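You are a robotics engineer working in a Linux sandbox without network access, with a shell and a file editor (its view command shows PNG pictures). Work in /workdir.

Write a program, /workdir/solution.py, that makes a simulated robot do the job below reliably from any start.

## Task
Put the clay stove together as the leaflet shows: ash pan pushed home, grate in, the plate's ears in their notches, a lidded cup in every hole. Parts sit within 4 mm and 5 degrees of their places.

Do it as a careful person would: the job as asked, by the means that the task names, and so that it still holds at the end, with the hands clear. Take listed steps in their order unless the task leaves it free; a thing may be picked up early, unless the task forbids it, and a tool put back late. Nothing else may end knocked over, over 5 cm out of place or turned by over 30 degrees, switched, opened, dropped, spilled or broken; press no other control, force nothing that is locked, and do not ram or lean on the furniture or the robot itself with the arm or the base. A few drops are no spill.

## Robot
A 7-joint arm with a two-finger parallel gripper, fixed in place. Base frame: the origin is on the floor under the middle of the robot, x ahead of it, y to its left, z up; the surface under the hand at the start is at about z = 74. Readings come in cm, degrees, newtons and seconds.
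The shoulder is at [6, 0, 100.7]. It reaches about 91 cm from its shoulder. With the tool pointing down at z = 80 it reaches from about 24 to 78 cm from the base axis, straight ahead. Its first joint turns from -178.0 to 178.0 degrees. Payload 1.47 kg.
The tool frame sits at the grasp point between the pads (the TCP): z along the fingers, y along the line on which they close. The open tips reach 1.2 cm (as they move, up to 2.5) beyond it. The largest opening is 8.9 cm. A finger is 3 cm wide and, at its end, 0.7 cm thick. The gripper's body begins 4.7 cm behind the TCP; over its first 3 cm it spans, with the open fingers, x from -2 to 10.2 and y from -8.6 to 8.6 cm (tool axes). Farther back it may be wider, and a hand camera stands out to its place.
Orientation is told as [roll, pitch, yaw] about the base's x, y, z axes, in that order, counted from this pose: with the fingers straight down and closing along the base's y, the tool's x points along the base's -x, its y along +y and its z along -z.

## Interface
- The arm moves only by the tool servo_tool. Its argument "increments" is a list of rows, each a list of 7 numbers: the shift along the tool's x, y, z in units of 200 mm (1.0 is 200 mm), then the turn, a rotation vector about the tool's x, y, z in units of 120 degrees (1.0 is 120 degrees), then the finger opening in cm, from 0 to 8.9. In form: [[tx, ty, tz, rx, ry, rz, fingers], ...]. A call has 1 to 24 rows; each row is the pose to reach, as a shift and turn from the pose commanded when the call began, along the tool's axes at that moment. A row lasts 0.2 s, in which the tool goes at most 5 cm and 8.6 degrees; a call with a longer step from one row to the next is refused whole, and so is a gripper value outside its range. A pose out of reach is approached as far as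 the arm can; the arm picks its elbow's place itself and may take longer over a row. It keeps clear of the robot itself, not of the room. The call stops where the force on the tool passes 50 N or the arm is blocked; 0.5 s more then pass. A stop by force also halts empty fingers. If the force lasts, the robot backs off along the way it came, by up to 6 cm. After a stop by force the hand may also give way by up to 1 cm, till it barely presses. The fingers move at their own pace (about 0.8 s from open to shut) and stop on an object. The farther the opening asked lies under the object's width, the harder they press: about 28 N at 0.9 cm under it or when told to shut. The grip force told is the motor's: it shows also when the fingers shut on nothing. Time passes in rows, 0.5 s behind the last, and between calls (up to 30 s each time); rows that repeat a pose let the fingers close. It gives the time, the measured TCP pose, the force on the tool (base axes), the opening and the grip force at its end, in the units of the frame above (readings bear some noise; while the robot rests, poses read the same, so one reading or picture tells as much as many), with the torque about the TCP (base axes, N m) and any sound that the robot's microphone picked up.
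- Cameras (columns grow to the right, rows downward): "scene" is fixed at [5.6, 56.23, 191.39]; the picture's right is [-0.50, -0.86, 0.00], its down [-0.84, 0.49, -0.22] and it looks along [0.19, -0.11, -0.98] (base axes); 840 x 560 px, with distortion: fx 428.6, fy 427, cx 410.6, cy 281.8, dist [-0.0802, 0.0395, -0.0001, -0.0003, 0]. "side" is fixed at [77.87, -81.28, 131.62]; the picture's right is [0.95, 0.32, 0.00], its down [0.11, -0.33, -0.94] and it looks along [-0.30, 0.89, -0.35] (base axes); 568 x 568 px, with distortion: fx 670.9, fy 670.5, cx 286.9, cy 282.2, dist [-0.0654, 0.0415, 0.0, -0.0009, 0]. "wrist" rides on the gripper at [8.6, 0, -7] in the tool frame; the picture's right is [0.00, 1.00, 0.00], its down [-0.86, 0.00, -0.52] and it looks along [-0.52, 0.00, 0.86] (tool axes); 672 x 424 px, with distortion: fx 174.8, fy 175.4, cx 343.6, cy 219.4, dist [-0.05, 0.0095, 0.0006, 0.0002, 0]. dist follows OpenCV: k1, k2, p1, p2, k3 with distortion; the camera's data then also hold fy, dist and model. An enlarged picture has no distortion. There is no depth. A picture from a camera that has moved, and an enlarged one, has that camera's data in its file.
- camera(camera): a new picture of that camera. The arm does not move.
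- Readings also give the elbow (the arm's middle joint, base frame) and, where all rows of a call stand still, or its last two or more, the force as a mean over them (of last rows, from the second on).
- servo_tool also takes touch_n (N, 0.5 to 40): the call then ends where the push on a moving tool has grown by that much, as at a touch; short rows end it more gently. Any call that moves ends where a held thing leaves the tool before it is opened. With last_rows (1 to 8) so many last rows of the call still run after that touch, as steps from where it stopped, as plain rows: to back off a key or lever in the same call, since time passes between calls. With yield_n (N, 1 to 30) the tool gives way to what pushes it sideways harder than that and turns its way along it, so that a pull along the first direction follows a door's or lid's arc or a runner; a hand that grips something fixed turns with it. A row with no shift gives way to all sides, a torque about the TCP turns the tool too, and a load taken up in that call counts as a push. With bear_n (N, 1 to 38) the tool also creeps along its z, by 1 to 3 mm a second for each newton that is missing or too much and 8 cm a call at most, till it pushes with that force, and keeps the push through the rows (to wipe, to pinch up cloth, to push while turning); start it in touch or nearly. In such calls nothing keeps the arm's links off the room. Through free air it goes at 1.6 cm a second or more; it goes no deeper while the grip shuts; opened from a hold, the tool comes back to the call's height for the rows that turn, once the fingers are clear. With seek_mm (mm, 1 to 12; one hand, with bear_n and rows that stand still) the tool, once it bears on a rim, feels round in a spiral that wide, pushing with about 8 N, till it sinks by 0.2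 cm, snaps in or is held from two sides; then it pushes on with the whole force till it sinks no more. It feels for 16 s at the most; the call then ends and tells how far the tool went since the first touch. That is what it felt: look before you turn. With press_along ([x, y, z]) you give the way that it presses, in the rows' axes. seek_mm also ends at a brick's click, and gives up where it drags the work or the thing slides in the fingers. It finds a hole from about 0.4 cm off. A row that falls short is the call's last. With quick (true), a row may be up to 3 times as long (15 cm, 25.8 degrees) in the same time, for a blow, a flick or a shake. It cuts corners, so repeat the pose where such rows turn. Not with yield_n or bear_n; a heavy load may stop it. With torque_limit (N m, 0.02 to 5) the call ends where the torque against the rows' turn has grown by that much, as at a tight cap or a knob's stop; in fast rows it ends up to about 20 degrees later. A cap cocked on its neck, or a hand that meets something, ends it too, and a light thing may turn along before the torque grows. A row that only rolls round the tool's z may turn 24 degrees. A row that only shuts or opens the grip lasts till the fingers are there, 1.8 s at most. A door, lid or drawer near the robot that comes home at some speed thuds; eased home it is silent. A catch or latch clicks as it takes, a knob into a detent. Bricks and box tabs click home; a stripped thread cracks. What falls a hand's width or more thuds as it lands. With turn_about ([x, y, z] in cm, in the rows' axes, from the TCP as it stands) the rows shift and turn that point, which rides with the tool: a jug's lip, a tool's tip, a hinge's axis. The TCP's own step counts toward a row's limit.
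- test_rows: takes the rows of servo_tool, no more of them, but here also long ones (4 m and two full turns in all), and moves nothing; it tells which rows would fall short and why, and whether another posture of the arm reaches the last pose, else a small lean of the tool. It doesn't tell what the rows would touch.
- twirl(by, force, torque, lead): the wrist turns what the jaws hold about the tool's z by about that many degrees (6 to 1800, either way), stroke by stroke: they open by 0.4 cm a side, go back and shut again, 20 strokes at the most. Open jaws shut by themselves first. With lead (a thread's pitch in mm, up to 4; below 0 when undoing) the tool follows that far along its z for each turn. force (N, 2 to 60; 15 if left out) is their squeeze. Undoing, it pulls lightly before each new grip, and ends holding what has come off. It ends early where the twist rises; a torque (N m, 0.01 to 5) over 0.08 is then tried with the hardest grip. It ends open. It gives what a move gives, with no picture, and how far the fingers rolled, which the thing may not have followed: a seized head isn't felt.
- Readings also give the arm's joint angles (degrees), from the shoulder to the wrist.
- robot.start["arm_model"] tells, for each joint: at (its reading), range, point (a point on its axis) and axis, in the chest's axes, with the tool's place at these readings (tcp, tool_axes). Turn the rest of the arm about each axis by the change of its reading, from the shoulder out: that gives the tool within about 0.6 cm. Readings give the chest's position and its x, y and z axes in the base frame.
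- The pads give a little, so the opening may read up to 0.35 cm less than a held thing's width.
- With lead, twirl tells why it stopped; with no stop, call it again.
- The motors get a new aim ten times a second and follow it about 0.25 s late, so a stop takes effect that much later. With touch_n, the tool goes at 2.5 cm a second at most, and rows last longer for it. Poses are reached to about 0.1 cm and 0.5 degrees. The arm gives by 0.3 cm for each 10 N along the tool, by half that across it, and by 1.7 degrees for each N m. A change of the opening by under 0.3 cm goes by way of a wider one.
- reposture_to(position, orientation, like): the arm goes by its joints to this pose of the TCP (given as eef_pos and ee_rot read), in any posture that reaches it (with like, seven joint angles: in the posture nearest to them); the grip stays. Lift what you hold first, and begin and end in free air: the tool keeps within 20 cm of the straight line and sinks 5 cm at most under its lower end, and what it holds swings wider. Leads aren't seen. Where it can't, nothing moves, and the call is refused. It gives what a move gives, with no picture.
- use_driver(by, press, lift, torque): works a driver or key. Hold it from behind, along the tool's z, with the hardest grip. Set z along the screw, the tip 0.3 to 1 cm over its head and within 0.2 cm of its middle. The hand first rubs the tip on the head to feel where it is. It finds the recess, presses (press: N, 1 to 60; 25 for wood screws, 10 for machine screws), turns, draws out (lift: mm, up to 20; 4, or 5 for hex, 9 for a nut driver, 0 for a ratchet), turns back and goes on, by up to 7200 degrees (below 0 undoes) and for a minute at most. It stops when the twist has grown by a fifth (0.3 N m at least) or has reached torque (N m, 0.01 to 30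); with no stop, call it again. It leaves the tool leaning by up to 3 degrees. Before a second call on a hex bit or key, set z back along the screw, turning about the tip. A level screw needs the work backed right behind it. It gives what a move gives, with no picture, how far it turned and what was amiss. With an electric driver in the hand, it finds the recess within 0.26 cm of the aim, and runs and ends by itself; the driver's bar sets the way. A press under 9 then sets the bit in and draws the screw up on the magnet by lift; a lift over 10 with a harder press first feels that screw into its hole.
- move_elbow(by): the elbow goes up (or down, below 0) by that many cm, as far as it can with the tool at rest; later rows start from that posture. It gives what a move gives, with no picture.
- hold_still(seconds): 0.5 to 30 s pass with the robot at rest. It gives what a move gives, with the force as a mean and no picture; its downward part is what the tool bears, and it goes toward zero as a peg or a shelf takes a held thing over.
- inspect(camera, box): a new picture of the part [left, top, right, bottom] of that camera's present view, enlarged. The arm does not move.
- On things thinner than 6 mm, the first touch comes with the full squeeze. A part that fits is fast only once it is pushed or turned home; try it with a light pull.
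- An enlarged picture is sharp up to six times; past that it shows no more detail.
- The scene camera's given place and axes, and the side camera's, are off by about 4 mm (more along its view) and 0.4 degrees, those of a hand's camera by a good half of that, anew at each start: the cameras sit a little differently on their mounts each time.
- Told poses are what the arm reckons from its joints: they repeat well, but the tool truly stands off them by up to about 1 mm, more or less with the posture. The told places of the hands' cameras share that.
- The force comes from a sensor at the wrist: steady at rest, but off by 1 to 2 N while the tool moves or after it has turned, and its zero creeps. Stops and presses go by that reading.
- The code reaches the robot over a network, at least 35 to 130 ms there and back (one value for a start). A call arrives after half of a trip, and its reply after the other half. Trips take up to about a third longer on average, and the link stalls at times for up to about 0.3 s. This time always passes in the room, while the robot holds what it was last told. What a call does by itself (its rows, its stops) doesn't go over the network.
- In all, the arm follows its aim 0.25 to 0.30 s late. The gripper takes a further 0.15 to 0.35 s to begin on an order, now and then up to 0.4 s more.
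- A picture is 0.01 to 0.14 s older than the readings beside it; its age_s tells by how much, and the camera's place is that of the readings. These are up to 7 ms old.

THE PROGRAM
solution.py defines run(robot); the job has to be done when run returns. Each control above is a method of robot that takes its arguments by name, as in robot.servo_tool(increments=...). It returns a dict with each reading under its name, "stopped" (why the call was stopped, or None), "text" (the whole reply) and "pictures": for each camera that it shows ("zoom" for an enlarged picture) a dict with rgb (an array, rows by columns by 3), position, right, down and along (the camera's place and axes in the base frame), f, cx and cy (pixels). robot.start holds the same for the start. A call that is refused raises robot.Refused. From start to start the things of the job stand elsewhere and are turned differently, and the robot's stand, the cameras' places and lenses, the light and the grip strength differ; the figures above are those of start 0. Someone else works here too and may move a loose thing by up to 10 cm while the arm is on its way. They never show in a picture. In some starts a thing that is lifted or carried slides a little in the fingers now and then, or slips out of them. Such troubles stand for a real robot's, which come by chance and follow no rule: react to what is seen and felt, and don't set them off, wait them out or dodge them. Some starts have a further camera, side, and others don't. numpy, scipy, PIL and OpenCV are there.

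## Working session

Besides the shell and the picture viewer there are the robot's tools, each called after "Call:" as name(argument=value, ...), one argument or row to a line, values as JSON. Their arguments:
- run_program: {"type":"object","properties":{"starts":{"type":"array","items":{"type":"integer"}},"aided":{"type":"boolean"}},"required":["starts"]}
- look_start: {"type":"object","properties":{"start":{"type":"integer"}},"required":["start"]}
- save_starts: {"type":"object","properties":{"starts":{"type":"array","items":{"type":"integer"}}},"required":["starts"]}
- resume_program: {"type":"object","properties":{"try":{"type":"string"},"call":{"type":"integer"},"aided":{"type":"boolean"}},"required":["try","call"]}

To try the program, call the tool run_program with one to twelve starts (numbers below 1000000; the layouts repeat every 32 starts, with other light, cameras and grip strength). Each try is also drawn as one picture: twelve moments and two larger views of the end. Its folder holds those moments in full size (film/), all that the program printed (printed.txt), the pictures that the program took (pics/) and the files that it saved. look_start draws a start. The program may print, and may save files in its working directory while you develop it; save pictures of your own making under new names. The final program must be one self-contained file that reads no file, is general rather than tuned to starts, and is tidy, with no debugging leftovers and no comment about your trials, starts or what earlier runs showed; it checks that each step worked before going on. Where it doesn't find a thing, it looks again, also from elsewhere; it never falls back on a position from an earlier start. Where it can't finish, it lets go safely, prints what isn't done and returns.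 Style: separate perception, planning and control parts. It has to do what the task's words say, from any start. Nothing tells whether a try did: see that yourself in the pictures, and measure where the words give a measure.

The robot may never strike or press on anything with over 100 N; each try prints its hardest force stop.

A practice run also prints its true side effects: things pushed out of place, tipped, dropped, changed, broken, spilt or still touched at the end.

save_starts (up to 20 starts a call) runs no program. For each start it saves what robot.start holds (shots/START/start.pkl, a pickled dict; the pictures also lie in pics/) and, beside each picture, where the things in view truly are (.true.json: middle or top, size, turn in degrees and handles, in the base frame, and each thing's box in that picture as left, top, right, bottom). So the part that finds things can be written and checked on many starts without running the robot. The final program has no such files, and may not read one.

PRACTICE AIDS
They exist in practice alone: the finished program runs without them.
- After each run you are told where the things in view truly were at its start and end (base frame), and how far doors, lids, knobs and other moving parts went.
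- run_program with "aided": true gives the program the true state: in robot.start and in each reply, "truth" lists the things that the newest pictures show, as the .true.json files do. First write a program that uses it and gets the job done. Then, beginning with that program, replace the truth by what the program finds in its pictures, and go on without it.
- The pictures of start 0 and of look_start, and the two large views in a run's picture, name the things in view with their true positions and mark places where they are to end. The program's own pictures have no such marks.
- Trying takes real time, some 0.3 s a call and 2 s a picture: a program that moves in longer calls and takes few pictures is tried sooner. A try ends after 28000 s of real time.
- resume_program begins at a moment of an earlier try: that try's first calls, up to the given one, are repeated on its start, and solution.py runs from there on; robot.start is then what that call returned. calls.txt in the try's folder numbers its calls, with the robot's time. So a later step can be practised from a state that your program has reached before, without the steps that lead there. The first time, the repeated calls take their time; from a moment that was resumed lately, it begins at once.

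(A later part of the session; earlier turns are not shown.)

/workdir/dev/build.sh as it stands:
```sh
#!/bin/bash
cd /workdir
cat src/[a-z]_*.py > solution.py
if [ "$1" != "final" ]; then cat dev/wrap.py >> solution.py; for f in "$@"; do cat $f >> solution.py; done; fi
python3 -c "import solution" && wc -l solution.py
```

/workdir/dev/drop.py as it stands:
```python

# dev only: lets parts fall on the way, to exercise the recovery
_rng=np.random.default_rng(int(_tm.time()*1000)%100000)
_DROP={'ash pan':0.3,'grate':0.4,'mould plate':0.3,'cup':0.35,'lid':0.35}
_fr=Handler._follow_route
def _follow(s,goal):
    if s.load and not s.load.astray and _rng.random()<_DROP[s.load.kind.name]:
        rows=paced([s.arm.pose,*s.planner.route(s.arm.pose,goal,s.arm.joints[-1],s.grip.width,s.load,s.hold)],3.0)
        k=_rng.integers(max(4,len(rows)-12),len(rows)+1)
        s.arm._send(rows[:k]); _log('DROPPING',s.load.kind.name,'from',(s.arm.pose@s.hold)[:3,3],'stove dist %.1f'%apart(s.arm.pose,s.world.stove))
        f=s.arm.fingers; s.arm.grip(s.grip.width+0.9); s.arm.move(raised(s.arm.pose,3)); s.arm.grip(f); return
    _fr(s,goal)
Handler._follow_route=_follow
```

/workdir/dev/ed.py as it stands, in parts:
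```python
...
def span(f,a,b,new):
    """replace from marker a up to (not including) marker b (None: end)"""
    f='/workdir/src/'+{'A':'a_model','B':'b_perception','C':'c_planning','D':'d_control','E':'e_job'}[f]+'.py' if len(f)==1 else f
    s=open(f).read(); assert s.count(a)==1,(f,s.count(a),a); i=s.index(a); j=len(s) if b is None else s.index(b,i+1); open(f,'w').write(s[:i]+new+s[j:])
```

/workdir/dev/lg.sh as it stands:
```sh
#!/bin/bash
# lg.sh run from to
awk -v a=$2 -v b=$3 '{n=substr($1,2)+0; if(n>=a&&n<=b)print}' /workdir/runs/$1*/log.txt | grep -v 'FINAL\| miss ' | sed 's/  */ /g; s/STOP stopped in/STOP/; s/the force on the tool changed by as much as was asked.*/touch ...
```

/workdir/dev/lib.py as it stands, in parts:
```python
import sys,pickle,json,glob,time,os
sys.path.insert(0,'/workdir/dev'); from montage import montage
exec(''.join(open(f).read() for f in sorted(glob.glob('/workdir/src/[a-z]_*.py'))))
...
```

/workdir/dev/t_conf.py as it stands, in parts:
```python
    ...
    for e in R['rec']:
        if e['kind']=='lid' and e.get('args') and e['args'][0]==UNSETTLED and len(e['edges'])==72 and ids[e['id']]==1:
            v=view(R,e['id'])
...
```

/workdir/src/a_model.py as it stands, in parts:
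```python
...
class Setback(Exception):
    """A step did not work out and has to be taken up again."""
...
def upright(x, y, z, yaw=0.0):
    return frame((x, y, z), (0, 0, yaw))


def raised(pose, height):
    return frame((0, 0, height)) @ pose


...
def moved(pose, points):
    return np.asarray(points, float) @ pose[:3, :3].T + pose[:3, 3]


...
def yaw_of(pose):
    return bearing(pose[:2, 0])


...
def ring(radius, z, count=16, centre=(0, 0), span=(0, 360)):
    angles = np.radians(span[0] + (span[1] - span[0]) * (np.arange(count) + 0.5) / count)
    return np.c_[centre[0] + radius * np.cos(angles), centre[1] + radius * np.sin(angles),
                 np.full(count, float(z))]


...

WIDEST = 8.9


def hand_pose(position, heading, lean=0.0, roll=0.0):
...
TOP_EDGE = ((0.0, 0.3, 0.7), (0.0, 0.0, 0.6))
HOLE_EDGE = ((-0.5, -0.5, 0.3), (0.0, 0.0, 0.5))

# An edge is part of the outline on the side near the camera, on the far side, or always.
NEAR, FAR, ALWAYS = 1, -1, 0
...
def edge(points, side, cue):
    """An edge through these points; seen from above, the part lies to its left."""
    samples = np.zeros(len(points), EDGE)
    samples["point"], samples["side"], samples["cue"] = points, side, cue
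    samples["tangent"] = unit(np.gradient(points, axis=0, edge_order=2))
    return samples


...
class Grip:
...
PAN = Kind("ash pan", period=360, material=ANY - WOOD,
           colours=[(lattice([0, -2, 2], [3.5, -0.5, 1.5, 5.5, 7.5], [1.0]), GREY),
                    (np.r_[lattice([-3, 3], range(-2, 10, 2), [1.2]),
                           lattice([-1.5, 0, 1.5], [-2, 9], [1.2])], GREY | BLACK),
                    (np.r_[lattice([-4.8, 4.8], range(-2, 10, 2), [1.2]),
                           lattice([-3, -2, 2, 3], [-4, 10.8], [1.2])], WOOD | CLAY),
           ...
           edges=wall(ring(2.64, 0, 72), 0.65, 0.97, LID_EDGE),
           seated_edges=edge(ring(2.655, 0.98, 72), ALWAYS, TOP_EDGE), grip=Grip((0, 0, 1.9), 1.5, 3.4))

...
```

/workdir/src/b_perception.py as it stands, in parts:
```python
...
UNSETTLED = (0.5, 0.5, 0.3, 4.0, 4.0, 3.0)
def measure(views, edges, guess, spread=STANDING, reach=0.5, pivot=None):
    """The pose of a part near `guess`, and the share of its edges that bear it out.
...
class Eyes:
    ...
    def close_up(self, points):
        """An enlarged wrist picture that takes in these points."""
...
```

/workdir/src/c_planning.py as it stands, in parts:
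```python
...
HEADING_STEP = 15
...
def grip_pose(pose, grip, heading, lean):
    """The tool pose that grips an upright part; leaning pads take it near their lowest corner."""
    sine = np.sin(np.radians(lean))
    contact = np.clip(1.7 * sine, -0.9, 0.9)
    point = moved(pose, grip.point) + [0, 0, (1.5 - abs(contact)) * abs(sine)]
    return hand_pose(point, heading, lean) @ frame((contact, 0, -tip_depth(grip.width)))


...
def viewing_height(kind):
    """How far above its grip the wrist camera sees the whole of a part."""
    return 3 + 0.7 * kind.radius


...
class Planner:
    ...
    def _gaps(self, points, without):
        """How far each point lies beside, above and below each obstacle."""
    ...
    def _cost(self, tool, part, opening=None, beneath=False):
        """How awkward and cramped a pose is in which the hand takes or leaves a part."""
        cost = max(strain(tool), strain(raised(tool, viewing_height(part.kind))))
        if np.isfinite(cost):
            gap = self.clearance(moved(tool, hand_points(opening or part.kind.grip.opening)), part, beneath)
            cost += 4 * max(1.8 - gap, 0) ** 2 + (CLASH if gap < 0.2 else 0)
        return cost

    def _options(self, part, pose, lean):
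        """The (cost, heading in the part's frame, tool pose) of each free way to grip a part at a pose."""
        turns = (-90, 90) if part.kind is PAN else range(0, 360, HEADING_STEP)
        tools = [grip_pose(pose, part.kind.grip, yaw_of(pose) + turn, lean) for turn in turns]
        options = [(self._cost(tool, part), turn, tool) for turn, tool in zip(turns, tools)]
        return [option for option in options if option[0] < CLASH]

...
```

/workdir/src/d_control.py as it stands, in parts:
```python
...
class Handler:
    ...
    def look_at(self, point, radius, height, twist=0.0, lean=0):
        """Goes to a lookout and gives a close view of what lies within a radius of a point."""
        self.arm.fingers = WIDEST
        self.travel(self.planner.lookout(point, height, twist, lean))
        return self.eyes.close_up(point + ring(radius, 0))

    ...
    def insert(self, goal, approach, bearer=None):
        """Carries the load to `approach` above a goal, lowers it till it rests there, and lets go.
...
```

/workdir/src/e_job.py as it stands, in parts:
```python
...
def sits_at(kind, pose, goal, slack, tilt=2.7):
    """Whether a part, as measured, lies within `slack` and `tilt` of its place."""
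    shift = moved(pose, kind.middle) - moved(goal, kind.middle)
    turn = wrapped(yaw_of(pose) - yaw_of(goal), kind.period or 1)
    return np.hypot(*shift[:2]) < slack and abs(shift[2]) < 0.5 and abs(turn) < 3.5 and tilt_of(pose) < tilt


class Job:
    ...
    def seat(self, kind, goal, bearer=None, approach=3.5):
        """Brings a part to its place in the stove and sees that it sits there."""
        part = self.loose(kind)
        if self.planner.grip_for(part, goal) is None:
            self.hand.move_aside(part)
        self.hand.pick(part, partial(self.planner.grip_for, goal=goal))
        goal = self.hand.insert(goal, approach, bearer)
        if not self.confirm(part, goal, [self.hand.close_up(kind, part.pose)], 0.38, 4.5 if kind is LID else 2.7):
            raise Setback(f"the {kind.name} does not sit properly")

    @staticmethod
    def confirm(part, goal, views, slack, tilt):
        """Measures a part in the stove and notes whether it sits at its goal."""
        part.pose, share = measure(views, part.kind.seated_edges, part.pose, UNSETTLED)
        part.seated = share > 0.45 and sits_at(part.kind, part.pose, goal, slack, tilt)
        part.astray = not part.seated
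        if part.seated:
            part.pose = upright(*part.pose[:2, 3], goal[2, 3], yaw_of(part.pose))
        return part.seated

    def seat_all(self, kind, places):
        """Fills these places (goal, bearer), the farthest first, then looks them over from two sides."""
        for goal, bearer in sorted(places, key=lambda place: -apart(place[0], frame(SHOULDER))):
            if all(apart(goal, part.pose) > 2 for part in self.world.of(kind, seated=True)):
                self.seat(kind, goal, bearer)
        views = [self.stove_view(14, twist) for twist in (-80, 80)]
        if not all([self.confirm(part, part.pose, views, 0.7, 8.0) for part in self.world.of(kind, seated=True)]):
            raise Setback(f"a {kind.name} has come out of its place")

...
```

```bash
cd /workdir; dev/lg.sh 021_start14 18 50 200 | grep -v "held \[" | cut -c1-190 | head -60
```

```text
[18 39] measure pic 9 stove [36.7 48.89 74. ] yaw 0.1 tilt 0.0 share 0.56 moved [ 0.82 -0.1 0. ] err [0.2 0.39 0. ] dyaw 41.1 true tilt 0
[18 39] measure pic 9 stove [36.78 48.82 74.01] yaw -41.0 tilt 0.0 share 0.68 moved [ 0.08 -0.06 0. ] err [0.28 0.32 0.01] dyaw -0.0 true tilt 0
[18 39] calibrate [-0.02 0.04 0.3 ] [-0.54 0.15 0.12] [36.58 48.46 74.01] yaw -41.16 share 0.80 err [ 0.08 -0.04 0.01] dyaw -0.2 true tilt 0
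[18 39] > fit_pan
[18 39] > move_aside lid[23.44 33.83 74. ]
[18 39] > pick lid[23.44 33.83 74. ]
[19 42] . servo 12 [23.39,33.93,83.22] [0.0,0.1,-75.0] F [-1.6,0.3,2.1] w 3.36 q [33,-4,30,146,4,38,-45] 
[19 42] CHANGED p lid [24.1,34.2,75.7] yaw 159.0 tilt 0 z [74.0,77.4]
[20 44] CHANGED p lid [29.1,36.8,75.7] yaw 152.0 tilt 0 z [74.0,77.3]
[21 44] world pic 21 h pan(-1.2,67.1) plate(24.1,78.2) cup(50.1,35.8) cup(56.3,41.5) cup(57.0,4.8) cup(60.2,30.1) cup(66.5,14.3) cup(72.3,24.3) lid(30.1,26.0) lid(38.1,17.8) lid(52.3,27.8) l
[21 44] SETBACK the lid is no longer where it was
[21 44] > recover
[21 44] > free_hand
[22 45] . servo 1 [23.4,33.93,83.25] [0.1,0.2,-75.0] F [-1.5,0.5,1.8] w 4.68 q [33,-4,30,146,4,38,-45] 
[23 47] . servo 6 [23.43,33.87,90.24] [0.1,0.2,-75.0] F [-1.4,0.7,1.8] w 4.68 q [34,-14,28,141,8,51,-49] 
[25 48] world pic 25 h pan(-1.2,67.1) plate(24.1,78.2) cup(50.1,35.8) cup(56.3,41.5) cup(57.0,4.8) cup(60.2,30.1) cup(66.5,14.3) cup(72.3,24.3) lid(38.1,17.8) lid(52.3,27.8) lid(53.6,18.0) g
[26 52] . servo 11 [36.65,48.44,100.59] [-0.1,-0.3,-122.4] F [-1.8,0.8,2.6] w 8.88 q [36,21,26,85,-10,76,6] 
[28 53] measure pic 28 stove [36.57 48.48 74. ] yaw -40.9 tilt 0.0 share 0.77 moved [-0.01 0.02 -0.01] err [ 0.07 -0.02 0. ] dyaw 0.1 true tilt 0
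[28 53] > fit_pan
[28 53] > move_aside lid[29.05 36.82 74. ]
[28 53] > pick lid[29.05 36.82 74. ]
[28 53] SETBACK the lid is hard to reach
[28 53] > recover
[28 53] > free_hand
[29 54] . servo 1 [36.64,48.43,100.58] [0.0,-0.2,-122.3] F [-1.6,0.5,2.6] w 8.88 q [36,21,27,85,-10,76,6] 
[30 56] . servo 3 [36.64,48.43,100.58] [0.0,-0.2,-122.3] F [-1.9,0.6,2.8] w 8.88 q [36,21,27,85,-10,76,6] 
[32 57] world pic 32 h pan(-1.2,67.1) plate(24.1,78.2) cup(57.0,4.8) cup(66.5,14.3) cup(72.3,24.3) lid(38.1,17.8) lid(53.6,18.0) lid(29.0,36.8) grate(13.3,46.3) cup(50.2,35.4) cup(56.4,41.2)
[33 58] . servo 3 [36.56,48.52,100.58] [-0.2,0.2,-122.3] F [-2.2,0.7,2.8] w 8.88 q [36,21,27,86,-9,75,6] 
[35 59] measure pic 35 stove [36.52 48.45 74. ] yaw -41.0 tilt 0.0 share 0.75 moved [-0.06 -0.01 -0.01] err [ 0.02 -0.05 0. ] dyaw 0.0 true tilt 0
[35 59] > fit_pan
[35 59] > rescue lid[29.05 36.82 74. ]
[35 59] > examine lid[29.05 36.82 74. ]
[36 64] . servo 18 [32.51,32.38,88.81] [-0.1,-21.7,128.0] F [-1.5,0.1,3.1] w 8.88 q [27,-4,14,137,30,50,73] 
[39 69] . servo 18 [32.05,41.58,88.75] [-0.5,-22.1,-121.8] F [-1.1,0.7,2.3] w 8.88 q [38,28,25,93,-10,83,7] 
[42 75] . servo 18 [23.58,38.02,88.71] [-0.1,-22.3,-12.1] F [0.0,0.7,0.0] w 8.88 q [36,-5,38,137,-26,48,-76] 
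[44 76] SILHOUETTE pic 38 41 44 lid [29.11 36.76 74. ] tilt 0 share 0.97 cpu 2 err [ 0. -0.04 0. ] dyaw 0.0 true tilt 0
[44 76] measure pic 38 41 44 lid [29.11 36.76 73.97] yaw 0.0 tilt 0.5 share 0.81 moved [ 0.01 -0. -0.03] err [ 0.03 -0.04 -0.03] dyaw 0.0 true tilt 0
[45 84] . servo 20 [27.25,33.94,87.24] [-0.1,20.0,-123.7] F [-2.9,0.7,3.2] w 3.44 q [27,-17,35,157,24,19,-16] 
[46 89] . servo 21 6 [28.9,36.47,78.67] [-0.1,20.0,-124.2] F [0.0,-0.1,0.0] w 3.44 q [28,9,22,151,-42,2,35] 
[47 90] . servo 1 [28.9,36.47,78.66] [-0.1,19.9,-124.2] F [0.1,-0.2,0.0] w 1.48 q [28,9,22,151,-42,2,35] 
[48 92] . servo 6 12 [28.08,35.26,78.89] [-0.1,19.9,-124.2] F [0.1,0.0,-0.5] w 1.48 q [26,6,24,154,-39,1,33] 
[48 92] > set_down
[49 97] . servo 18 [14.19,61.11,84.15] [0.1,19.9,-97.7] F [-0.2,0.0,-1.1] w 1.48 q [44,33,41,110,-42,29,28] 
[50 100] . servo 12 4 [14.15,61.21,79.49] [0.1,19.9,-97.7] F [0.1,0.0,-0.5] w 1.48 q [49,38,35,109,-47,25,33] 
```

```bash
cd /workdir; dev/lg.sh 021_start19 33 95 200 | grep -v "held \[\|\. servo" | cut -c1-190 | head -60
```

```text
[33 60] > move_aside lid[ 19.43 -30.24 74. ]
[33 60] > pick lid[ 19.43 -30.24 74. ]
[34 62] CHANGED p lid [27.4,-28.9,75.7] yaw 177.0 tilt 0 z [74.0,77.3]
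[36 63] world pic 36 h pan(55.0,0.8) grate(42.6,-18.1) plate(74.9,-29.0) cup(-1.8,-52.0) cup(6.0,-77.0) cup(13.1,-70.0) cup(25.5,-50.9) cup(27.8,-65.7) lid(0.7,-66.4) lid(8.7,-60.5) lid(16.3
[36 63] SETBACK the lid is no longer where it was
[36 63] > recover
[36 63] > free_hand
[40 67] world pic 40 h pan(55.0,0.8) plate(74.9,-29.0) cup(6.0,-77.0) cup(13.1,-70.0) cup(25.5,-50.9) cup(27.8,-65.7) lid(0.7,-66.4) lid(8.7,-60.5) lid(21.5,-59.8) grate(42.9,-17.9) cup(15.6
[43 71] measure pic 43 stove [ 38.94 -38.91 74.02] yaw -135.0 tilt 0.0 share 0.94 moved [ 0.03 -0.03 -0. ] err [ 0.04 -0.01 0.02] dyaw -0.0 true tilt 0
[43 71] > fit_pan
[43 71] > move_aside lid[ 27.38 -28.92 74. ]
[43 71] > pick lid[ 27.38 -28.92 74. ]
[46 76] world pic 46 h pan(55.0,0.8) plate(74.9,-29.0) cup(6.0,-77.0) cup(13.1,-70.0) cup(25.5,-50.9) cup(27.8,-65.7) lid(0.7,-66.4) lid(8.7,-60.5) lid(21.5,-59.8) grate(42.9,-17.9) cup(-1.6
[47 76] measure pic 47 lid [ 27.44 -28.91 74. ] yaw -0.0 tilt 0.0 share 0.35 moved [ 0.06 0.01 -0. ] err [ 0.04 -0.01 -0. ] dyaw 0.0 true tilt 0
[48 76] world pic 48 h pan(55.0,0.8) plate(74.9,-29.0) cup(6.0,-77.0) cup(13.1,-70.0) cup(25.5,-50.9) cup(27.8,-65.7) lid(0.7,-66.4) lid(8.7,-60.5) lid(21.5,-59.8) grate(42.9,-17.9) cup(-1.6
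[48 76] SETBACK the lid does not stand as expected
[48 76] > recover
[48 76] > free_hand
[52 80] world pic 52 h pan(55.0,0.8) plate(74.9,-29.0) cup(6.0,-77.0) cup(13.1,-70.0) cup(27.8,-65.7) lid(0.7,-66.4) lid(8.7,-60.5) lid(21.5,-59.8) cup(-1.6,-51.5) lid(27.4,-28.9) grate(42.8
[55 84] measure pic 55 stove [ 38.96 -38.91 74.01] yaw -135.1 tilt 0.0 share 0.94 moved [ 0.06 -0.02 -0.01] err [ 0.06 -0.01 0.01] dyaw -0.1 true tilt 0
[55 84] > fit_pan
[55 84] > rescue lid[ 27.38 -28.92 74. ]
[55 84] > examine lid[ 27.38 -28.92 74. ]
[64 100] SILHOUETTE pic 58 61 64 lid [ 27.45 -28.88 74. ] tilt 0 share 0.97 cpu 2 err [0.05 0.02 0. ] dyaw 0.0 true tilt 0
[64 100] measure pic 58 61 64 lid [ 27.45 -28.89 73.98] yaw 0.1 tilt 0.1 share 0.84 moved [ 0. -0.01 -0.02] err [ 0.05 0.01 -0.02] dyaw 0.0 true tilt 0
[64 100] > move_aside lid[ 27.45 -28.89 74. ]
[64 100] > pick lid[ 27.45 -28.89 74. ]
[67 108] world pic 67 h pan(55.0,0.8) plate(74.9,-29.0) cup(6.0,-77.0) cup(13.1,-70.0) cup(27.8,-65.7) lid(0.7,-66.4) lid(8.7,-60.5) lid(21.5,-59.8) cup(-1.6,-51.5) lid(27.5,-28.9) grate(42.
[68 108] measure pic 68 lid [ 27.42 -28.89 74. ] yaw 0.1 tilt 0.0 share 0.30 moved [-0.03 0. 0. ] err [0.02 0.01 0. ] dyaw 0.0 true tilt 0
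[69 108] world pic 69 h pan(55.0,0.8) plate(74.9,-29.0) cup(6.0,-77.0) cup(13.1,-70.0) cup(27.8,-65.7) lid(0.7,-66.4) lid(8.7,-60.5) lid(21.5,-59.8) cup(-1.6,-51.5) lid(27.5,-28.9) grate(42.
[69 108] SETBACK the lid does not stand as expected
[69 108] > recover
[69 108] > free_hand
[73 112] world pic 73 h pan(55.0,0.8) plate(74.9,-29.0) cup(6.0,-77.0) cup(13.1,-70.0) cup(27.8,-65.7) lid(0.7,-66.4) lid(8.7,-60.5) lid(21.5,-59.8) cup(-1.6,-51.5) lid(27.5,-28.9) grate(42.
[76 116] measure pic 76 stove [ 38.93 -38.93 74.02] yaw -135.1 tilt 0.0 share 0.94 moved [ 0.02 -0.05 -0. ] err [ 0.03 -0.03 0.02] dyaw -0.1 true tilt 0
[76 116] > fit_pan
[76 116] > rescue lid[ 27.45 -28.89 74. ]
[76 116] > examine lid[ 27.45 -28.89 74. ]
[85 132] SILHOUETTE pic 79 82 85 lid [ 27.47 -28.82 74.01] tilt 0 share 0.97 cpu 2 err [0.07 0.07 0.01] dyaw 0.0 true tilt 0
[85 132] measure pic 79 82 85 lid [ 27.46 -28.88 73.98] yaw 0.0 tilt 0.2 share 0.84 moved [-0.01 -0.05 -0.02] err [ 0.05 0.02 -0.02] dyaw 0.0 true tilt 0
[88 145] > set_down
[93 158] > start_pan ash pan[55.01 0.81 74. ]
[93 158] > pick ash pan[55.01 0.81 74. ]
```

```bash
cd /workdir; python3 dev/lib.py 021_start19 47 68 46 36
```

```text
(no output)
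```

View /workdir/view/m.jpg

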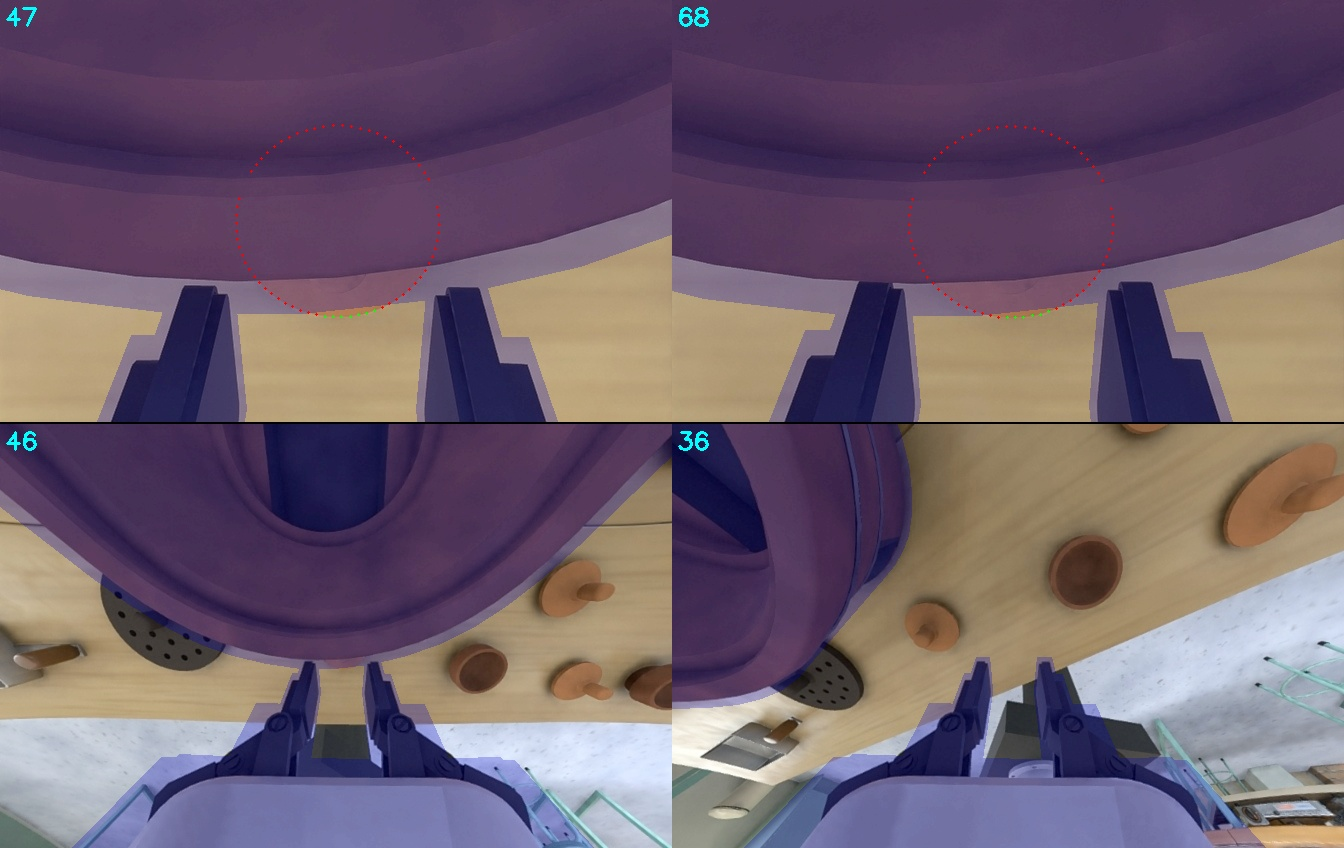

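```bash
cd /workdir; cat > /tmp/e.py <<'E'
import sys; sys.path.insert(0,'/workdir/dev'); from ed import *
sub('A','''HOLE_EDGE = ((-0.5, -0.5, 0.3), (0.0, 0.0, 0.5))
''','''HOLE_EDGE = ((-0.5, -0.5, 0.3), (0.0, 0.0, 0.5))
LID_ON_CUP_EDGE = ((-1.2, 0.5, 0.5), (-0.8, 1.0, 0.0))
''')
sub('A','''           seated_edges=edge(ring(2.655, 0.98, 72), ALWAYS, TOP_EDGE), grip=Grip((0, 0, 1.9), 1.5, 3.4))''',
'''           seated_edges=np.r_[edge(ring(2.655, 0.98, 72), FAR, TOP_EDGE),
                              edge(ring(2.655, 0.88, 72), NEAR, LID_ON_CUP_EDGE)],
           grip=Grip((0, 0, 1.9), 1.5, 3.4))''')
sub('A','''WIDEST = 8.9
''','''WIDEST = 8.9
CAMERA_PLACE = (8.6, 0.0, -7.0)
''')
sub('C','''    def _options(self, part, pose, lean):
        """The (cost, heading in the part's frame, tool pose) of each free way to grip a part at a pose."""
        turns = (-90, 90) if part.kind is PAN else range(0, 360, HEADING_STEP)
        tools = [grip_pose(pose, part.kind.grip, yaw_of(pose) + turn, lean) for turn in turns]
        options = [(self._cost(tool, part), turn, tool) for turn, tool in zip(turns, tools)]
''','''    def _hidden_share(self, tool, part):
        """How much of what lies between the fingers is hidden from the camera as the hand hovers."""
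        rays = np.linspace(moved(tool, ring(2.7, 2.5, 8)), moved(raised(tool, 3.3), CAMERA_PLACE), 10)
        inside = (np.max(self._gaps(rays.reshape(-1, 3), part), axis=0) < 0).any(1)
        return inside.reshape(rays.shape[:2]).any(0).mean()

    def _options(self, part, pose, lean):
        """The (cost, heading in the part's frame, tool pose) of each free way to grip a part at a pose."""
        turns = (-90, 90) if part.kind is PAN else range(0, 360, HEADING_STEP)
        tools = [grip_pose(pose, part.kind.grip, yaw_of(pose) + turn, lean) for turn in turns]
        options = [(self._cost(tool, part) + 20 * self._hidden_share(tool, part), turn, tool)
                   for turn, tool in zip(turns, tools)]
''')
span('E','''        goal = self.hand.insert(goal, approach, bearer)''','''    def seat_all(''','''        goal = self.hand.insert(goal, approach, bearer)
        views = [self.hand.close_up(kind, part.pose)]
        if not self.confirm(part, goal, views):
            views += [self.hand.look_at(moved(goal, kind.middle), kind.radius + 2, viewing_height(kind) + 5, twist)
                      for twist in (-80, 80)]
            part.pose = goal
            if not self.confirm(part, goal, views):
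                raise Setback(f"the {kind.name} does not sit properly")

    @staticmethod
    def confirm(part, goal, views, slack=0.38, tilt=2.7):
        """Measures a part in the stove and notes whether it sits at its goal."""
        part.pose, share = measure(views, part.kind.seated_edges, part.pose, UNSETTLED)
        part.seated = share > 0.45 and sits_at(part.kind, part.pose, goal, slack, tilt)
        part.astray = not part.seated
        if part.seated:
            part.pose = upright(*part.pose[:2, 3], goal[2, 3], yaw_of(part.pose))
        return part.seated

''')
E
python3 /tmp/e.py; sed -i "s/^V={.*/V={'new':LID.seated_edges}/; s/len(e\['edges'\])==72 and //" dev/t_conf.py; sed -i "s/e\['args'\]\[0\]==UNSETTLED/len(e['args'])==1 and e['args'][0]==UNSETTLED/" dev/t_conf.py; python3 dev/t_conf.py; grep -h "measure pic [0-9]* [0-9]* lid" runs/021*/log.txt | awk '{print}' | sed 's/  */ /g' | grep -o "tilt [0-9.]* share [0-9.]*" | sort -k2 -n | tail -5;  grep -h "measure pic [0-9]* [0-9]* cup" runs/021*/log.txt | sed 's/  */ /g' | grep -o "tilt [0-9.]* share [0-9.]*" | sort -k2 -n | tail -5; dev/lg.sh 021_start19 176 186 200
```

```text
new 92
[[ 0.55  0.86  0.01 -0.1  -0.08  0.  ]
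 [ 0.88  0.96  0.03 -0.07 -0.06  0.  ]
 [ 1.14  0.99  0.08  0.03 -0.01  0.  ]
 [ 1.35  1.    0.14  0.11  0.05  0.  ]
 [ 1.49  1.    0.2   0.16  0.08  0.  ]]
tilt 2.6 share 0.84
tilt 2.6 share 0.85
tilt 2.9 share 0.84
tilt 3.0 share 0.85
tilt 3.9 share 0.81
tilt 2.8 share 0.62
tilt 2.8 share 0.67
tilt 2.9 share 0.55
tilt 2.9 share 0.61
tilt 3.0 share 0.67
[177 293] measure pic 177 cup [ 43.78 -43.71 87.45] yaw 44.5 tilt 0.5 share 1.00 moved [-0.03 0.04 0.01] err [-0.01 0.09 0.05] dyaw 0.0 true tilt 0
[178 293] measure pic 178 mould plate [ 38.99 -38.93 83.77] yaw 45.1 tilt 0.0 share 0.79 moved [ 0.05 -0.01 0. ] err [-0.01 -0.03 0.07] dyaw 0.1 true tilt 0
[179 295] . servo 3 [43.82,-43.87,91.16] [-0.4,-9.8,105.7] F [0.2,0.1,-0.4] w 5.41 q [-55,31,5,82,2,76,24] 
[179 295] held [-0.02 0.07 -2.56] yaw -103.0 tilt 0 [87.4,89.8]
[180 297] . servo 7 4 [43.81,-43.89,88.89] [0.1,-9.8,106.2] F [0.2,-0.1,-0.7] w 5.41 q [-54,32,5,84,1,73,23] 
[180 297] held [-0.01 0.09 -2.49] yaw -103.0 tilt 0 [85.1,87.6]
[181 300] . servo 14 8 [43.9,-43.92,87.82] [0.1,-9.7,105.7] F [-0.2,0.4,0.7] w 5.41 q [-54,33,5,85,1,71,24] STOP row 12: touch
[181 300] held [ 0. 0.02 -2.52] yaw -103.0 tilt 4 [83.8,86.7]
[182 301] . servo 1 [43.89,-43.93,87.82] [-0.4,-9.8,105.8] F [0.1,0.0,0.1] w 6.8 q [-54,33,5,85,2,71,23] 
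[183 303] . servo 5 [43.88,-43.91,92.71] [-0.4,-9.8,105.7] F [-0.1,0.0,0.1] w 6.8 q [-54,31,4,80,2,78,24] 
[185 304] measure pic 185 cup [ 43.9 -43.87 84.06] yaw 45.0 tilt 3.5 share 1.00 moved [ 0.07 -0.1 -0.03] err [-0.05 0.08 -0.04] dyaw 0.0 true tilt 4
[185 304] SETBACK the cup does not sit properly
[185 304] > recover
[185 304] > free_hand
[186 305] . servo 1 [43.87,-43.91,92.69] [-0.4,-9.8,105.8] F [0.1,0.0,-0.2] w 8.09 q [-54,31,4,80,2,78,24] 
```

```bash
cd /workdir; dev/build.sh dev/drop.py
```

```text
1879 solution.py
```

Call:
run_program(
  starts=[22,23,25,26,29,30],
  aided=true,
)

```text
start 22: the program ran to its end; ended at 951 s after 611 calls; force stops 0; side effects: none; picture: runs/022_start22/film.png
truly, at the start (base frame, cm): clay stove middle [49.7, 21.1, 79.3], turned -90.0 degrees; ash pan middle [34.0, 61.5, 75.6], turned 2.0 degrees; fire grate middle [29.7, 34.6, 75.7], turned 0.0 degrees; mould plate middle [60.6, 52.8, 76.2], turned 25.0 degrees; clay cake cup middle [52.4, -3.5, 75.2], turned -147.0 degrees; clay cup lid middle [40.5, 3.9, 75.7], turned -64.0 degrees; clay cake cup middle [59.0, -28.6, 75.2], turned 138.0 degrees; clay cup lid middle [40.8, -4.8, 75.7], turned -109.0 degrees; clay cake cup middle [47.5, -17.5, 75.2], turned 89.0 degrees; clay cup lid middle [37.9, -15.2, 75.7], turned -84.0 degrees; clay cake cup middle [31.8, 8.4, 75.2], turned -63.0 degrees; clay cup lid middle [30.0, 19.5, 75.7], turned -101.0 degrees; clay cake cup middle [59.5, -16.6, 75.2], turned 64.0 degrees; clay cup lid middle [29.8, -4.0, 75.7], turned 134.0 degrees; clay cake cup middle [41.3, -28.7, 75.2], turned 45.0 degrees; clay cup lid middle [30.1, -15.2, 75.7], turned 161.0 degrees
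truly, at the end (base frame, cm): clay stove middle [49.7, 21.1, 79.3], turned -90.0 degrees; ash pan middle [44.2, 21.2, 76.2], turned -90.0 degrees; fire grate middle [49.8, 21.1, 80.7], turned -61.0 degrees; mould plate middle [49.9, 21.2, 85.9], turned 90.0 degrees; clay cake cup middle [53.3, 27.1, 85.1], turned -73.0 degrees; clay cup lid middle [56.8, 21.2, 87.4], turned 45.0 degrees; clay cake cup middle [46.4, 15.4, 85.1], turned 175.0 degrees; clay cup lid middle [53.2, 27.1, 87.4], turned -63.0 degrees; clay cake cup middle [53.3, 15.2, 85.1], turned 164.0 degrees; clay cup lid middle [46.3, 15.4, 87.4], turned -31.0 degrees; clay cake cup middle [56.8, 21.2, 85.1], turned -47.0 degrees; clay cup lid middle [53.3, 15.2, 87.4], turned 121.0 degrees; clay cake cup middle [46.5, 27.0, 85.1], turned 83.0 degrees; clay cup lid middle [46.4, 27.0, 87.4], turned 179.0 degrees; clay cake cup middle [43.1, 21.3, 85.1], turned 167.0 degrees; clay cup lid middle [43.1, 21.4, 87.4], turned -142.0 degrees
ash pan: the lid slipped out
ash pan: the grate slipped out
ash pan: the lid slipped out
cups: the cup slipped out
cups: the cup slipped out
cups: the cup slipped out
lids: the lid slipped out
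lids: the lid slipped out
The stove is put together.

start 23: the program ran to its end; ended at 946 s after 593 calls; force stops 0; side effects: none; picture: runs/022_start23/film.png
truly, at the start (base frame, cm): clay stove middle [31.9, 44.5, 79.3], turned -47.0 degrees; ash pan middle [-9.4, 60.6, 75.6], turned 47.0 degrees; fire grate middle [8.5, 60.4, 75.7], turned -41.0 degrees; mould plate middle [28.5, 78.7, 76.2], turned 50.0 degrees; clay cake cup middle [39.0, 21.2, 75.2], turned -40.0 degrees; clay cup lid middle [10.0, 38.8, 75.7], turned -91.0 degrees; clay cake cup middle [60.7, 25.9, 75.2], turned 53.0 degrees; clay cup lid middle [43.4, 29.7, 75.7], turned -104.0 degrees; clay cake cup middle [47.9, 1.0, 75.2], turned 154.0 degrees; clay cup lid middle [58.9, 15.0, 75.7], turned -19.0 degrees; clay cake cup middle [26.1, 20.7, 75.2], turned 34.0 degrees; clay cup lid middle [31.7, 13.2, 75.7], turned -11.0 degrees; clay cake cup middle [52.2, 38.0, 75.2], turned -46.0 degrees; clay cup lid middle [71.7, 12.8, 75.7], turned -114.0 degrees; clay cake cup middle [52.1, 23.1, 75.2], turned 114.0 degrees; clay cup lid middle [50.7, 9.9, 75.7], turned 42.0 degrees
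truly, at the end (base frame, cm): clay stove middle [31.9, 44.5, 79.3], turned -47.0 degrees; ash pan middle [27.8, 40.8, 76.2], turned -47.0 degrees; fire grate middle [31.9, 44.6, 80.7], turned -76.0 degrees; mould plate middle [31.9, 44.6, 85.9], turned -47.0 degrees; clay cake cup middle [38.4, 42.6, 85.1], turned 18.0 degrees; clay cup lid middle [30.4, 51.2, 87.4], turned -112.0 degrees; clay cake cup middle [33.5, 37.9, 85.1], turned 80.0 degrees; clay cup lid middle [36.8, 49.2, 87.4], turned -16.0 degrees; clay cake cup middle [26.9, 39.9, 85.1], turned -45.0 degrees; clay cup lid middle [33.5, 37.9, 87.4], turned 25.0 degrees; clay cake cup middle [30.4, 51.2, 85.1], turned 61.0 degrees; clay cup lid middle [38.4, 42.5, 87.4], turned 16.0 degrees; clay cake cup middle [36.9, 49.2, 85.1], turned -33.0 degrees; clay cup lid middle [26.9, 39.9, 87.4], turned -71.0 degrees; clay cake cup middle [25.4, 46.7, 85.1], turned 142.0 degrees; clay cup lid middle [25.4, 46.7, 87.4], turned 100.0 degrees
ash pan: the ash pan slipped out
grate: the grate slipped out
grate: the grate slipped out
mould plate: the mould plate slipped out
mould plate: the arm did not arrive: out of reach
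mould plate: the arm did not arrive: out of reach
mould plate: the arm did not arrive: out of reach
mould plate: the arm did not arrive: out of reach
mould plate: the arm did not arrive: out of reach
cups: the arm did not arrive: stopped in row 8: the held thing left the tool
cups: the cup slipped out
lids: the lid is hard to reach
The stove is put together.

start 25: the program ran to its end; ended at 1304 s after 772 calls; force stops 0; side effects: none; picture: runs/022_start25/film.png
truly, at the start (base frame, cm): clay stove middle [50.5, 16.6, 79.3], turned -89.0 degrees; ash pan middle [30.2, 58.9, 75.6], turned -1.0 degrees; fire grate middle [33.4, 35.7, 75.7], turned -84.0 degrees; mould plate middle [61.9, 51.7, 76.2], turned 52.0 degrees; clay cake cup middle [58.8, -9.0, 75.2], turned 85.0 degrees; clay cup lid middle [36.3, -10.4, 75.7], turned -112.0 degrees; clay cake cup middle [50.1, -22.7, 75.2], turned 83.0 degrees; clay cup lid middle [56.9, -32.9, 75.7], turned -115.0 degrees; clay cake cup middle [58.1, -22.0, 75.2], turned 178.0 degrees; clay cup lid middle [41.0, -24.3, 75.7], turned -120.0 degrees; clay cake cup middle [48.5, -1.0, 75.2], turned -94.0 degrees; clay cup lid middle [39.0, -0.9, 75.7], turned -77.0 degrees; clay cake cup middle [47.5, -9.5, 75.2], turned 75.0 degrees; clay cup lid middle [31.4, -23.4, 75.7], turned -121.0 degrees; clay cake cup middle [44.4, -34.0, 75.2], turned -165.0 degrees; clay cup lid middle [32.1, 14.4, 75.7], turned -36.0 degrees
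truly, at the end (base frame, cm): clay stove middle [50.5, 16.6, 79.3], turned -89.0 degrees; ash pan middle [45.0, 16.4, 76.2], turned -89.0 degrees; fire grate middle [50.5, 16.6, 80.7], turned -113.0 degrees; mould plate middle [50.6, 16.6, 85.9], turned 91.0 degrees; clay cake cup middle [53.9, 22.6, 85.1], turned 162.0 degrees; clay cup lid middle [54.3, 10.8, 87.4], turned -82.0 degrees; clay cake cup middle [54.2, 10.8, 85.1], turned 177.0 degrees; clay cup lid middle [43.8, 16.5, 87.4], turned 71.0 degrees; clay cake cup middle [47.0, 22.4, 85.1], turned -150.0 degrees; clay cup lid middle [47.0, 22.4, 87.4], turned -55.0 degrees; clay cake cup middle [47.2, 10.7, 85.1], turned 159.0 degrees; clay cup lid middle [57.5, 16.7, 87.4], turned 47.0 degrees; clay cake cup middle [57.4, 16.7, 85.1], turned 110.0 degrees; clay cup lid middle [47.1, 10.8, 87.4], turned -60.0 degrees; clay cake cup middle [43.8, 16.5, 85.1], turned -58.0 degrees; clay cup lid middle [53.9, 22.6, 87.4], turned 16.0 degrees
cups: the cup slipped out
cups: the cup slipped out
cups: the cup slipped out
cups: the cup is hard to reach
cups: the cup is no longer where it was
cups: the cup slipped out
lids: the lid slipped out
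lids: the arm did not arrive: stopped in row 9: the held thing left the tool
lids: the arm did not arrive: stopped in row 12: the held thing left the tool
lids: the lid slipped out
lids: the lid is hard to reach
lids: the lid slipped out
lids: the lid is hard to reach
lids: the lid lies where the hand cannot take it
lids: the lid lies where the hand cannot take it
lids: the lid slipped out
lids: the lid slipped out
The stove is put together.

start 26: the program ran to its end; ended at 1253 s after 752 calls; force stops 0; side effects: none; picture: runs/022_start26/film.png
truly, at the start (base frame, cm): clay stove middle [54.3, -11.2, 79.3], turned -87.0 degrees; ash pan middle [40.2, 35.1, 75.6], turned 159.0 degrees; fire grate middle [39.4, 8.0, 75.7], turned -72.0 degrees; mould plate middle [65.1, 23.6, 76.2], turned 76.0 degrees; clay cake cup middle [64.9, -30.0, 75.2], turned -91.0 degrees; clay cup lid middle [35.5, -18.1, 75.7], turned 107.0 degrees; clay cake cup middle [61.1, -40.8, 75.2], turned -70.0 degrees; clay cup lid middle [55.2, -49.1, 75.7], turned -99.0 degrees; clay cake cup middle [65.3, -51.0, 75.2], turned -100.0 degrees; clay cup lid middle [47.2, -48.9, 75.7], turned -82.0 degrees; clay cake cup middle [50.5, -29.9, 75.2], turned -108.0 degrees; clay cup lid middle [35.0, -31.0, 75.7], turned 21.0 degrees; clay cake cup middle [44.9, -40.5, 75.2], turned -97.0 degrees; clay cup lid middle [34.3, -58.2, 75.7], turned -166.0 degrees; clay cake cup middle [47.0, -60.1, 75.2], turned -102.0 degrees; clay cup lid middle [35.7, -44.3, 75.7], turned 93.0 degrees
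truly, at the end (base frame, cm): clay stove middle [54.3, -11.2, 79.3], turned -87.0 degrees; ash pan middle [48.8, -11.6, 76.2], turned -87.0 degrees; fire grate middle [54.3, -11.2, 80.7], turned -105.0 degrees; mould plate middle [54.4, -11.2, 85.9], turned 93.0 degrees; clay cake cup middle [58.1, -16.9, 85.1], turned -165.0 degrees; clay cup lid middle [58.1, -17.0, 87.4], turned -142.0 degrees; clay cake cup middle [57.5, -5.1, 85.1], turned -57.0 degrees; clay cup lid middle [57.1, -11.4, 87.4], turned -59.0 degrees; clay cake cup middle [50.7, -5.5, 85.1], turned -75.0 degrees; clay cup lid middle [47.2, -48.9, 75.7], turned -82.0 degrees; clay cake cup middle [61.3, -10.8, 85.1], turned -43.0 degrees; clay cup lid middle [61.4, -10.7, 87.4], turned 55.0 degrees; clay cake cup middle [51.4, -17.3, 85.1], turned -49.0 degrees; clay cup lid middle [34.3, -58.2, 75.7], turned -166.0 degrees; clay cake cup middle [47.7, -11.6, 85.1], turned -115.0 degrees; clay cup lid middle [35.7, -44.3, 75.7], turned 93.0 degrees
grate: the grate slipped out
mould plate: the mould plate slipped out
cups: the cup slipped out
cups: the cup slipped out
lids: the lid slipped out
lids: the lid is hard to reach
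lids: the lid slipped out
lids: the lid slipped out
lids: the lid is hard to reach
lids: the lid slipped out
lids: the lid is hard to reach
lids: the lid is hard to reach
lids: the lid slipped out
lids: the lid lies where the hand cannot take it
lids: the lid lies where the hand cannot take it
lids: the lid lies where the hand cannot take it
lids: the lid lies where the hand cannot take it
lids: the lid lies where the hand cannot take it
lids: the lid lies where the hand cannot take it
lids: the lid lies where the hand cannot take it
lids: the lid lies where the hand cannot take it
Not done: lids

start 29: the program ran to its end; ended at 1326 s after 784 calls; force stops 0; side effects: none; picture: runs/022_start29/film.png
truly, at the start (base frame, cm): clay stove middle [50.0, 10.0, 79.3], turned -90.0 degrees; ash pan middle [31.5, 47.8, 75.6], turned -172.0 degrees; fire grate middle [32.1, 25.4, 75.7], turned -88.0 degrees; mould plate middle [52.7, 42.2, 76.2], turned 92.0 degrees; clay cake cup middle [60.3, -9.9, 75.2], turned 42.0 degrees; clay cup lid middle [44.2, -7.7, 75.7], turned -160.0 degrees; clay cake cup middle [52.9, -27.1, 75.2], turned 110.0 degrees; clay cup lid middle [40.2, -40.8, 75.7], turned -13.0 degrees; clay cake cup middle [61.8, -39.5, 75.2], turned 119.0 degrees; clay cup lid middle [44.7, -31.9, 75.7], turned -98.0 degrees; clay cake cup middle [30.9, -17.8, 75.2], turned -119.0 degrees; clay cup lid middle [32.9, 3.1, 75.7], turned -32.0 degrees; clay cake cup middle [40.9, -16.6, 75.2], turned -33.0 degrees; clay cup lid middle [31.4, -7.1, 75.7], turned -70.0 degrees; clay cake cup middle [52.0, -10.3, 75.2], turned -177.0 degrees; clay cup lid middle [34.1, -29.3, 75.7], turned 56.0 degrees
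truly, at the end (base frame, cm): clay stove middle [50.0, 10.0, 79.3], turned -90.0 degrees; ash pan middle [44.5, 10.0, 76.2], turned -90.0 degrees; fire grate middle [50.1, 10.0, 80.7], turned -116.0 degrees; mould plate middle [50.1, 10.0, 85.9], turned 90.0 degrees; clay cake cup middle [53.5, 16.0, 85.1], turned 117.0 degrees; clay cup lid middle [56.9, 10.0, 87.4], turned -54.0 degrees; clay cake cup middle [46.7, 4.1, 85.1], turned -150.0 degrees; clay cup lid middle [40.2, -40.8, 75.7], turned -13.0 degrees; clay cake cup middle [43.3, 10.0, 85.1], turned -105.0 degrees; clay cup lid middle [52.0, 8.0, 87.4], turned -31.0 degrees; clay cake cup middle [46.7, 15.9, 85.1], turned -163.0 degrees; clay cup lid middle [53.5, 3.9, 87.4], turned -150.0 degrees; clay cake cup middle [53.5, 4.0, 85.1], turned 133.0 degrees; clay cup lid middle [53.4, 16.0, 87.4], turned -38.0 degrees; clay cake cup middle [56.9, 10.0, 85.1], turned -132.0 degrees; clay cup lid middle [34.1, -29.3, 75.7], turned 56.0 degrees
mould plate: the mould plate slipped out
cups: the cup slipped out
cups: the cup slipped out
cups: the cup slipped out
cups: the cup slipped out
cups: the cup is hard to reach
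cups: the cup slipped out
lids: the lid slipped out
lids: the arm did not arrive: stopped in row 10: the held thing left the tool
lids: the lid slipped out
lids: the arm did not arrive: stopped in row 10: the held thing left the tool
lids: the lid does not stand as expected
lids: the lid slipped out
lids: the lid lies where the hand cannot take it
lids: the lid lies where the hand cannot take it
lids: the lid lies where the hand cannot take it
lids: the lid lies where the hand cannot take it
lids: the lid lies where the hand cannot take it
lids: the lid lies where the hand cannot take it
lids: the lid lies where the hand cannot take it
lids: the lid lies where the hand cannot take it
lids: the lid lies where the hand cannot take it
Not done: lids

start 30: the program ran to its end; ended at 1266 s after 803 calls; force stops 0; side effects: none; picture: runs/022_start30/film.png
truly, at the start (base frame, cm): clay stove middle [60.0, 10.0, 79.3], turned -90.0 degrees; ash pan middle [45.0, 57.2, 75.6], turned 1.0 degrees; fire grate middle [50.9, 32.6, 75.7], turned -93.0 degrees; mould plate middle [77.4, 40.4, 76.2], turned 117.0 degrees; clay cake cup middle [48.4, -36.2, 75.2], turned 83.0 degrees; clay cup lid middle [52.3, -11.2, 75.7], turned 150.0 degrees; clay cake cup middle [67.3, -21.2, 75.2], turned -144.0 degrees; clay cup lid middle [41.7, 17.8, 75.7], turned -88.0 degrees; clay cake cup middle [61.3, -11.5, 75.2], turned 19.0 degrees; clay cup lid middle [51.6, -21.6, 75.7], turned 125.0 degrees; clay cake cup middle [37.6, -14.5, 75.2], turned -14.0 degrees; clay cup lid middle [40.0, -6.5, 75.7], turned -90.0 degrees; clay cake cup middle [59.2, -29.8, 75.2], turned 93.0 degrees; clay cup lid middle [36.5, 0.8, 75.7], turned -100.0 degrees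; clay cake cup middle [58.7, -37.8, 75.2], turned -23.0 degrees; clay cup lid middle [40.8, -26.6, 75.7], turned -24.0 degrees
truly, at the end (base frame, cm): clay stove middle [60.0, 10.0, 79.3], turned -90.0 degrees; ash pan middle [54.5, 10.1, 76.2], turned -90.0 degrees; fire grate middle [60.0, 10.0, 80.7], turned -117.0 degrees; mould plate middle [60.0, 10.0, 85.9], turned 90.0 degrees; clay cake cup middle [53.2, 10.0, 85.1], turned 23.0 degrees; clay cup lid middle [63.4, 4.2, 87.4], turned 145.0 degrees; clay cake cup middle [63.4, 16.0, 85.1], turned 23.0 degrees; clay cup lid middle [66.8, 10.0, 87.4], turned -113.0 degrees; clay cake cup middle [66.9, 10.1, 85.1], turned 113.0 degrees; clay cup lid middle [56.6, 16.0, 87.4], turned 162.0 degrees; clay cake cup middle [63.4, 4.2, 85.1], turned 57.0 degrees; clay cup lid middle [63.4, 16.0, 87.4], turned -62.0 degrees; clay cake cup middle [56.6, 16.0, 85.1], turned 147.0 degrees; clay cup lid middle [56.5, 4.1, 87.4], turned -105.0 degrees; clay cake cup middle [56.5, 4.1, 85.1], turned 25.0 degrees; clay cup lid middle [53.2, 10.0, 87.4], turned 24.0 degrees
ash pan: the lid slipped out
grate: the grate slipped out
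cups: the cup slipped out
cups: the cup slipped out
cups: the cup slipped out
cups: the cup slipped out
cups: the cup slipped out
cups: the cup slipped out
cups: the cup does not stand as expected
cups: the cup is no longer where it was
lids: the lid slipped out
lids: the lid slipped out
lids: the lid slipped out
lids: the lid slipped out
The stove is put together.
```

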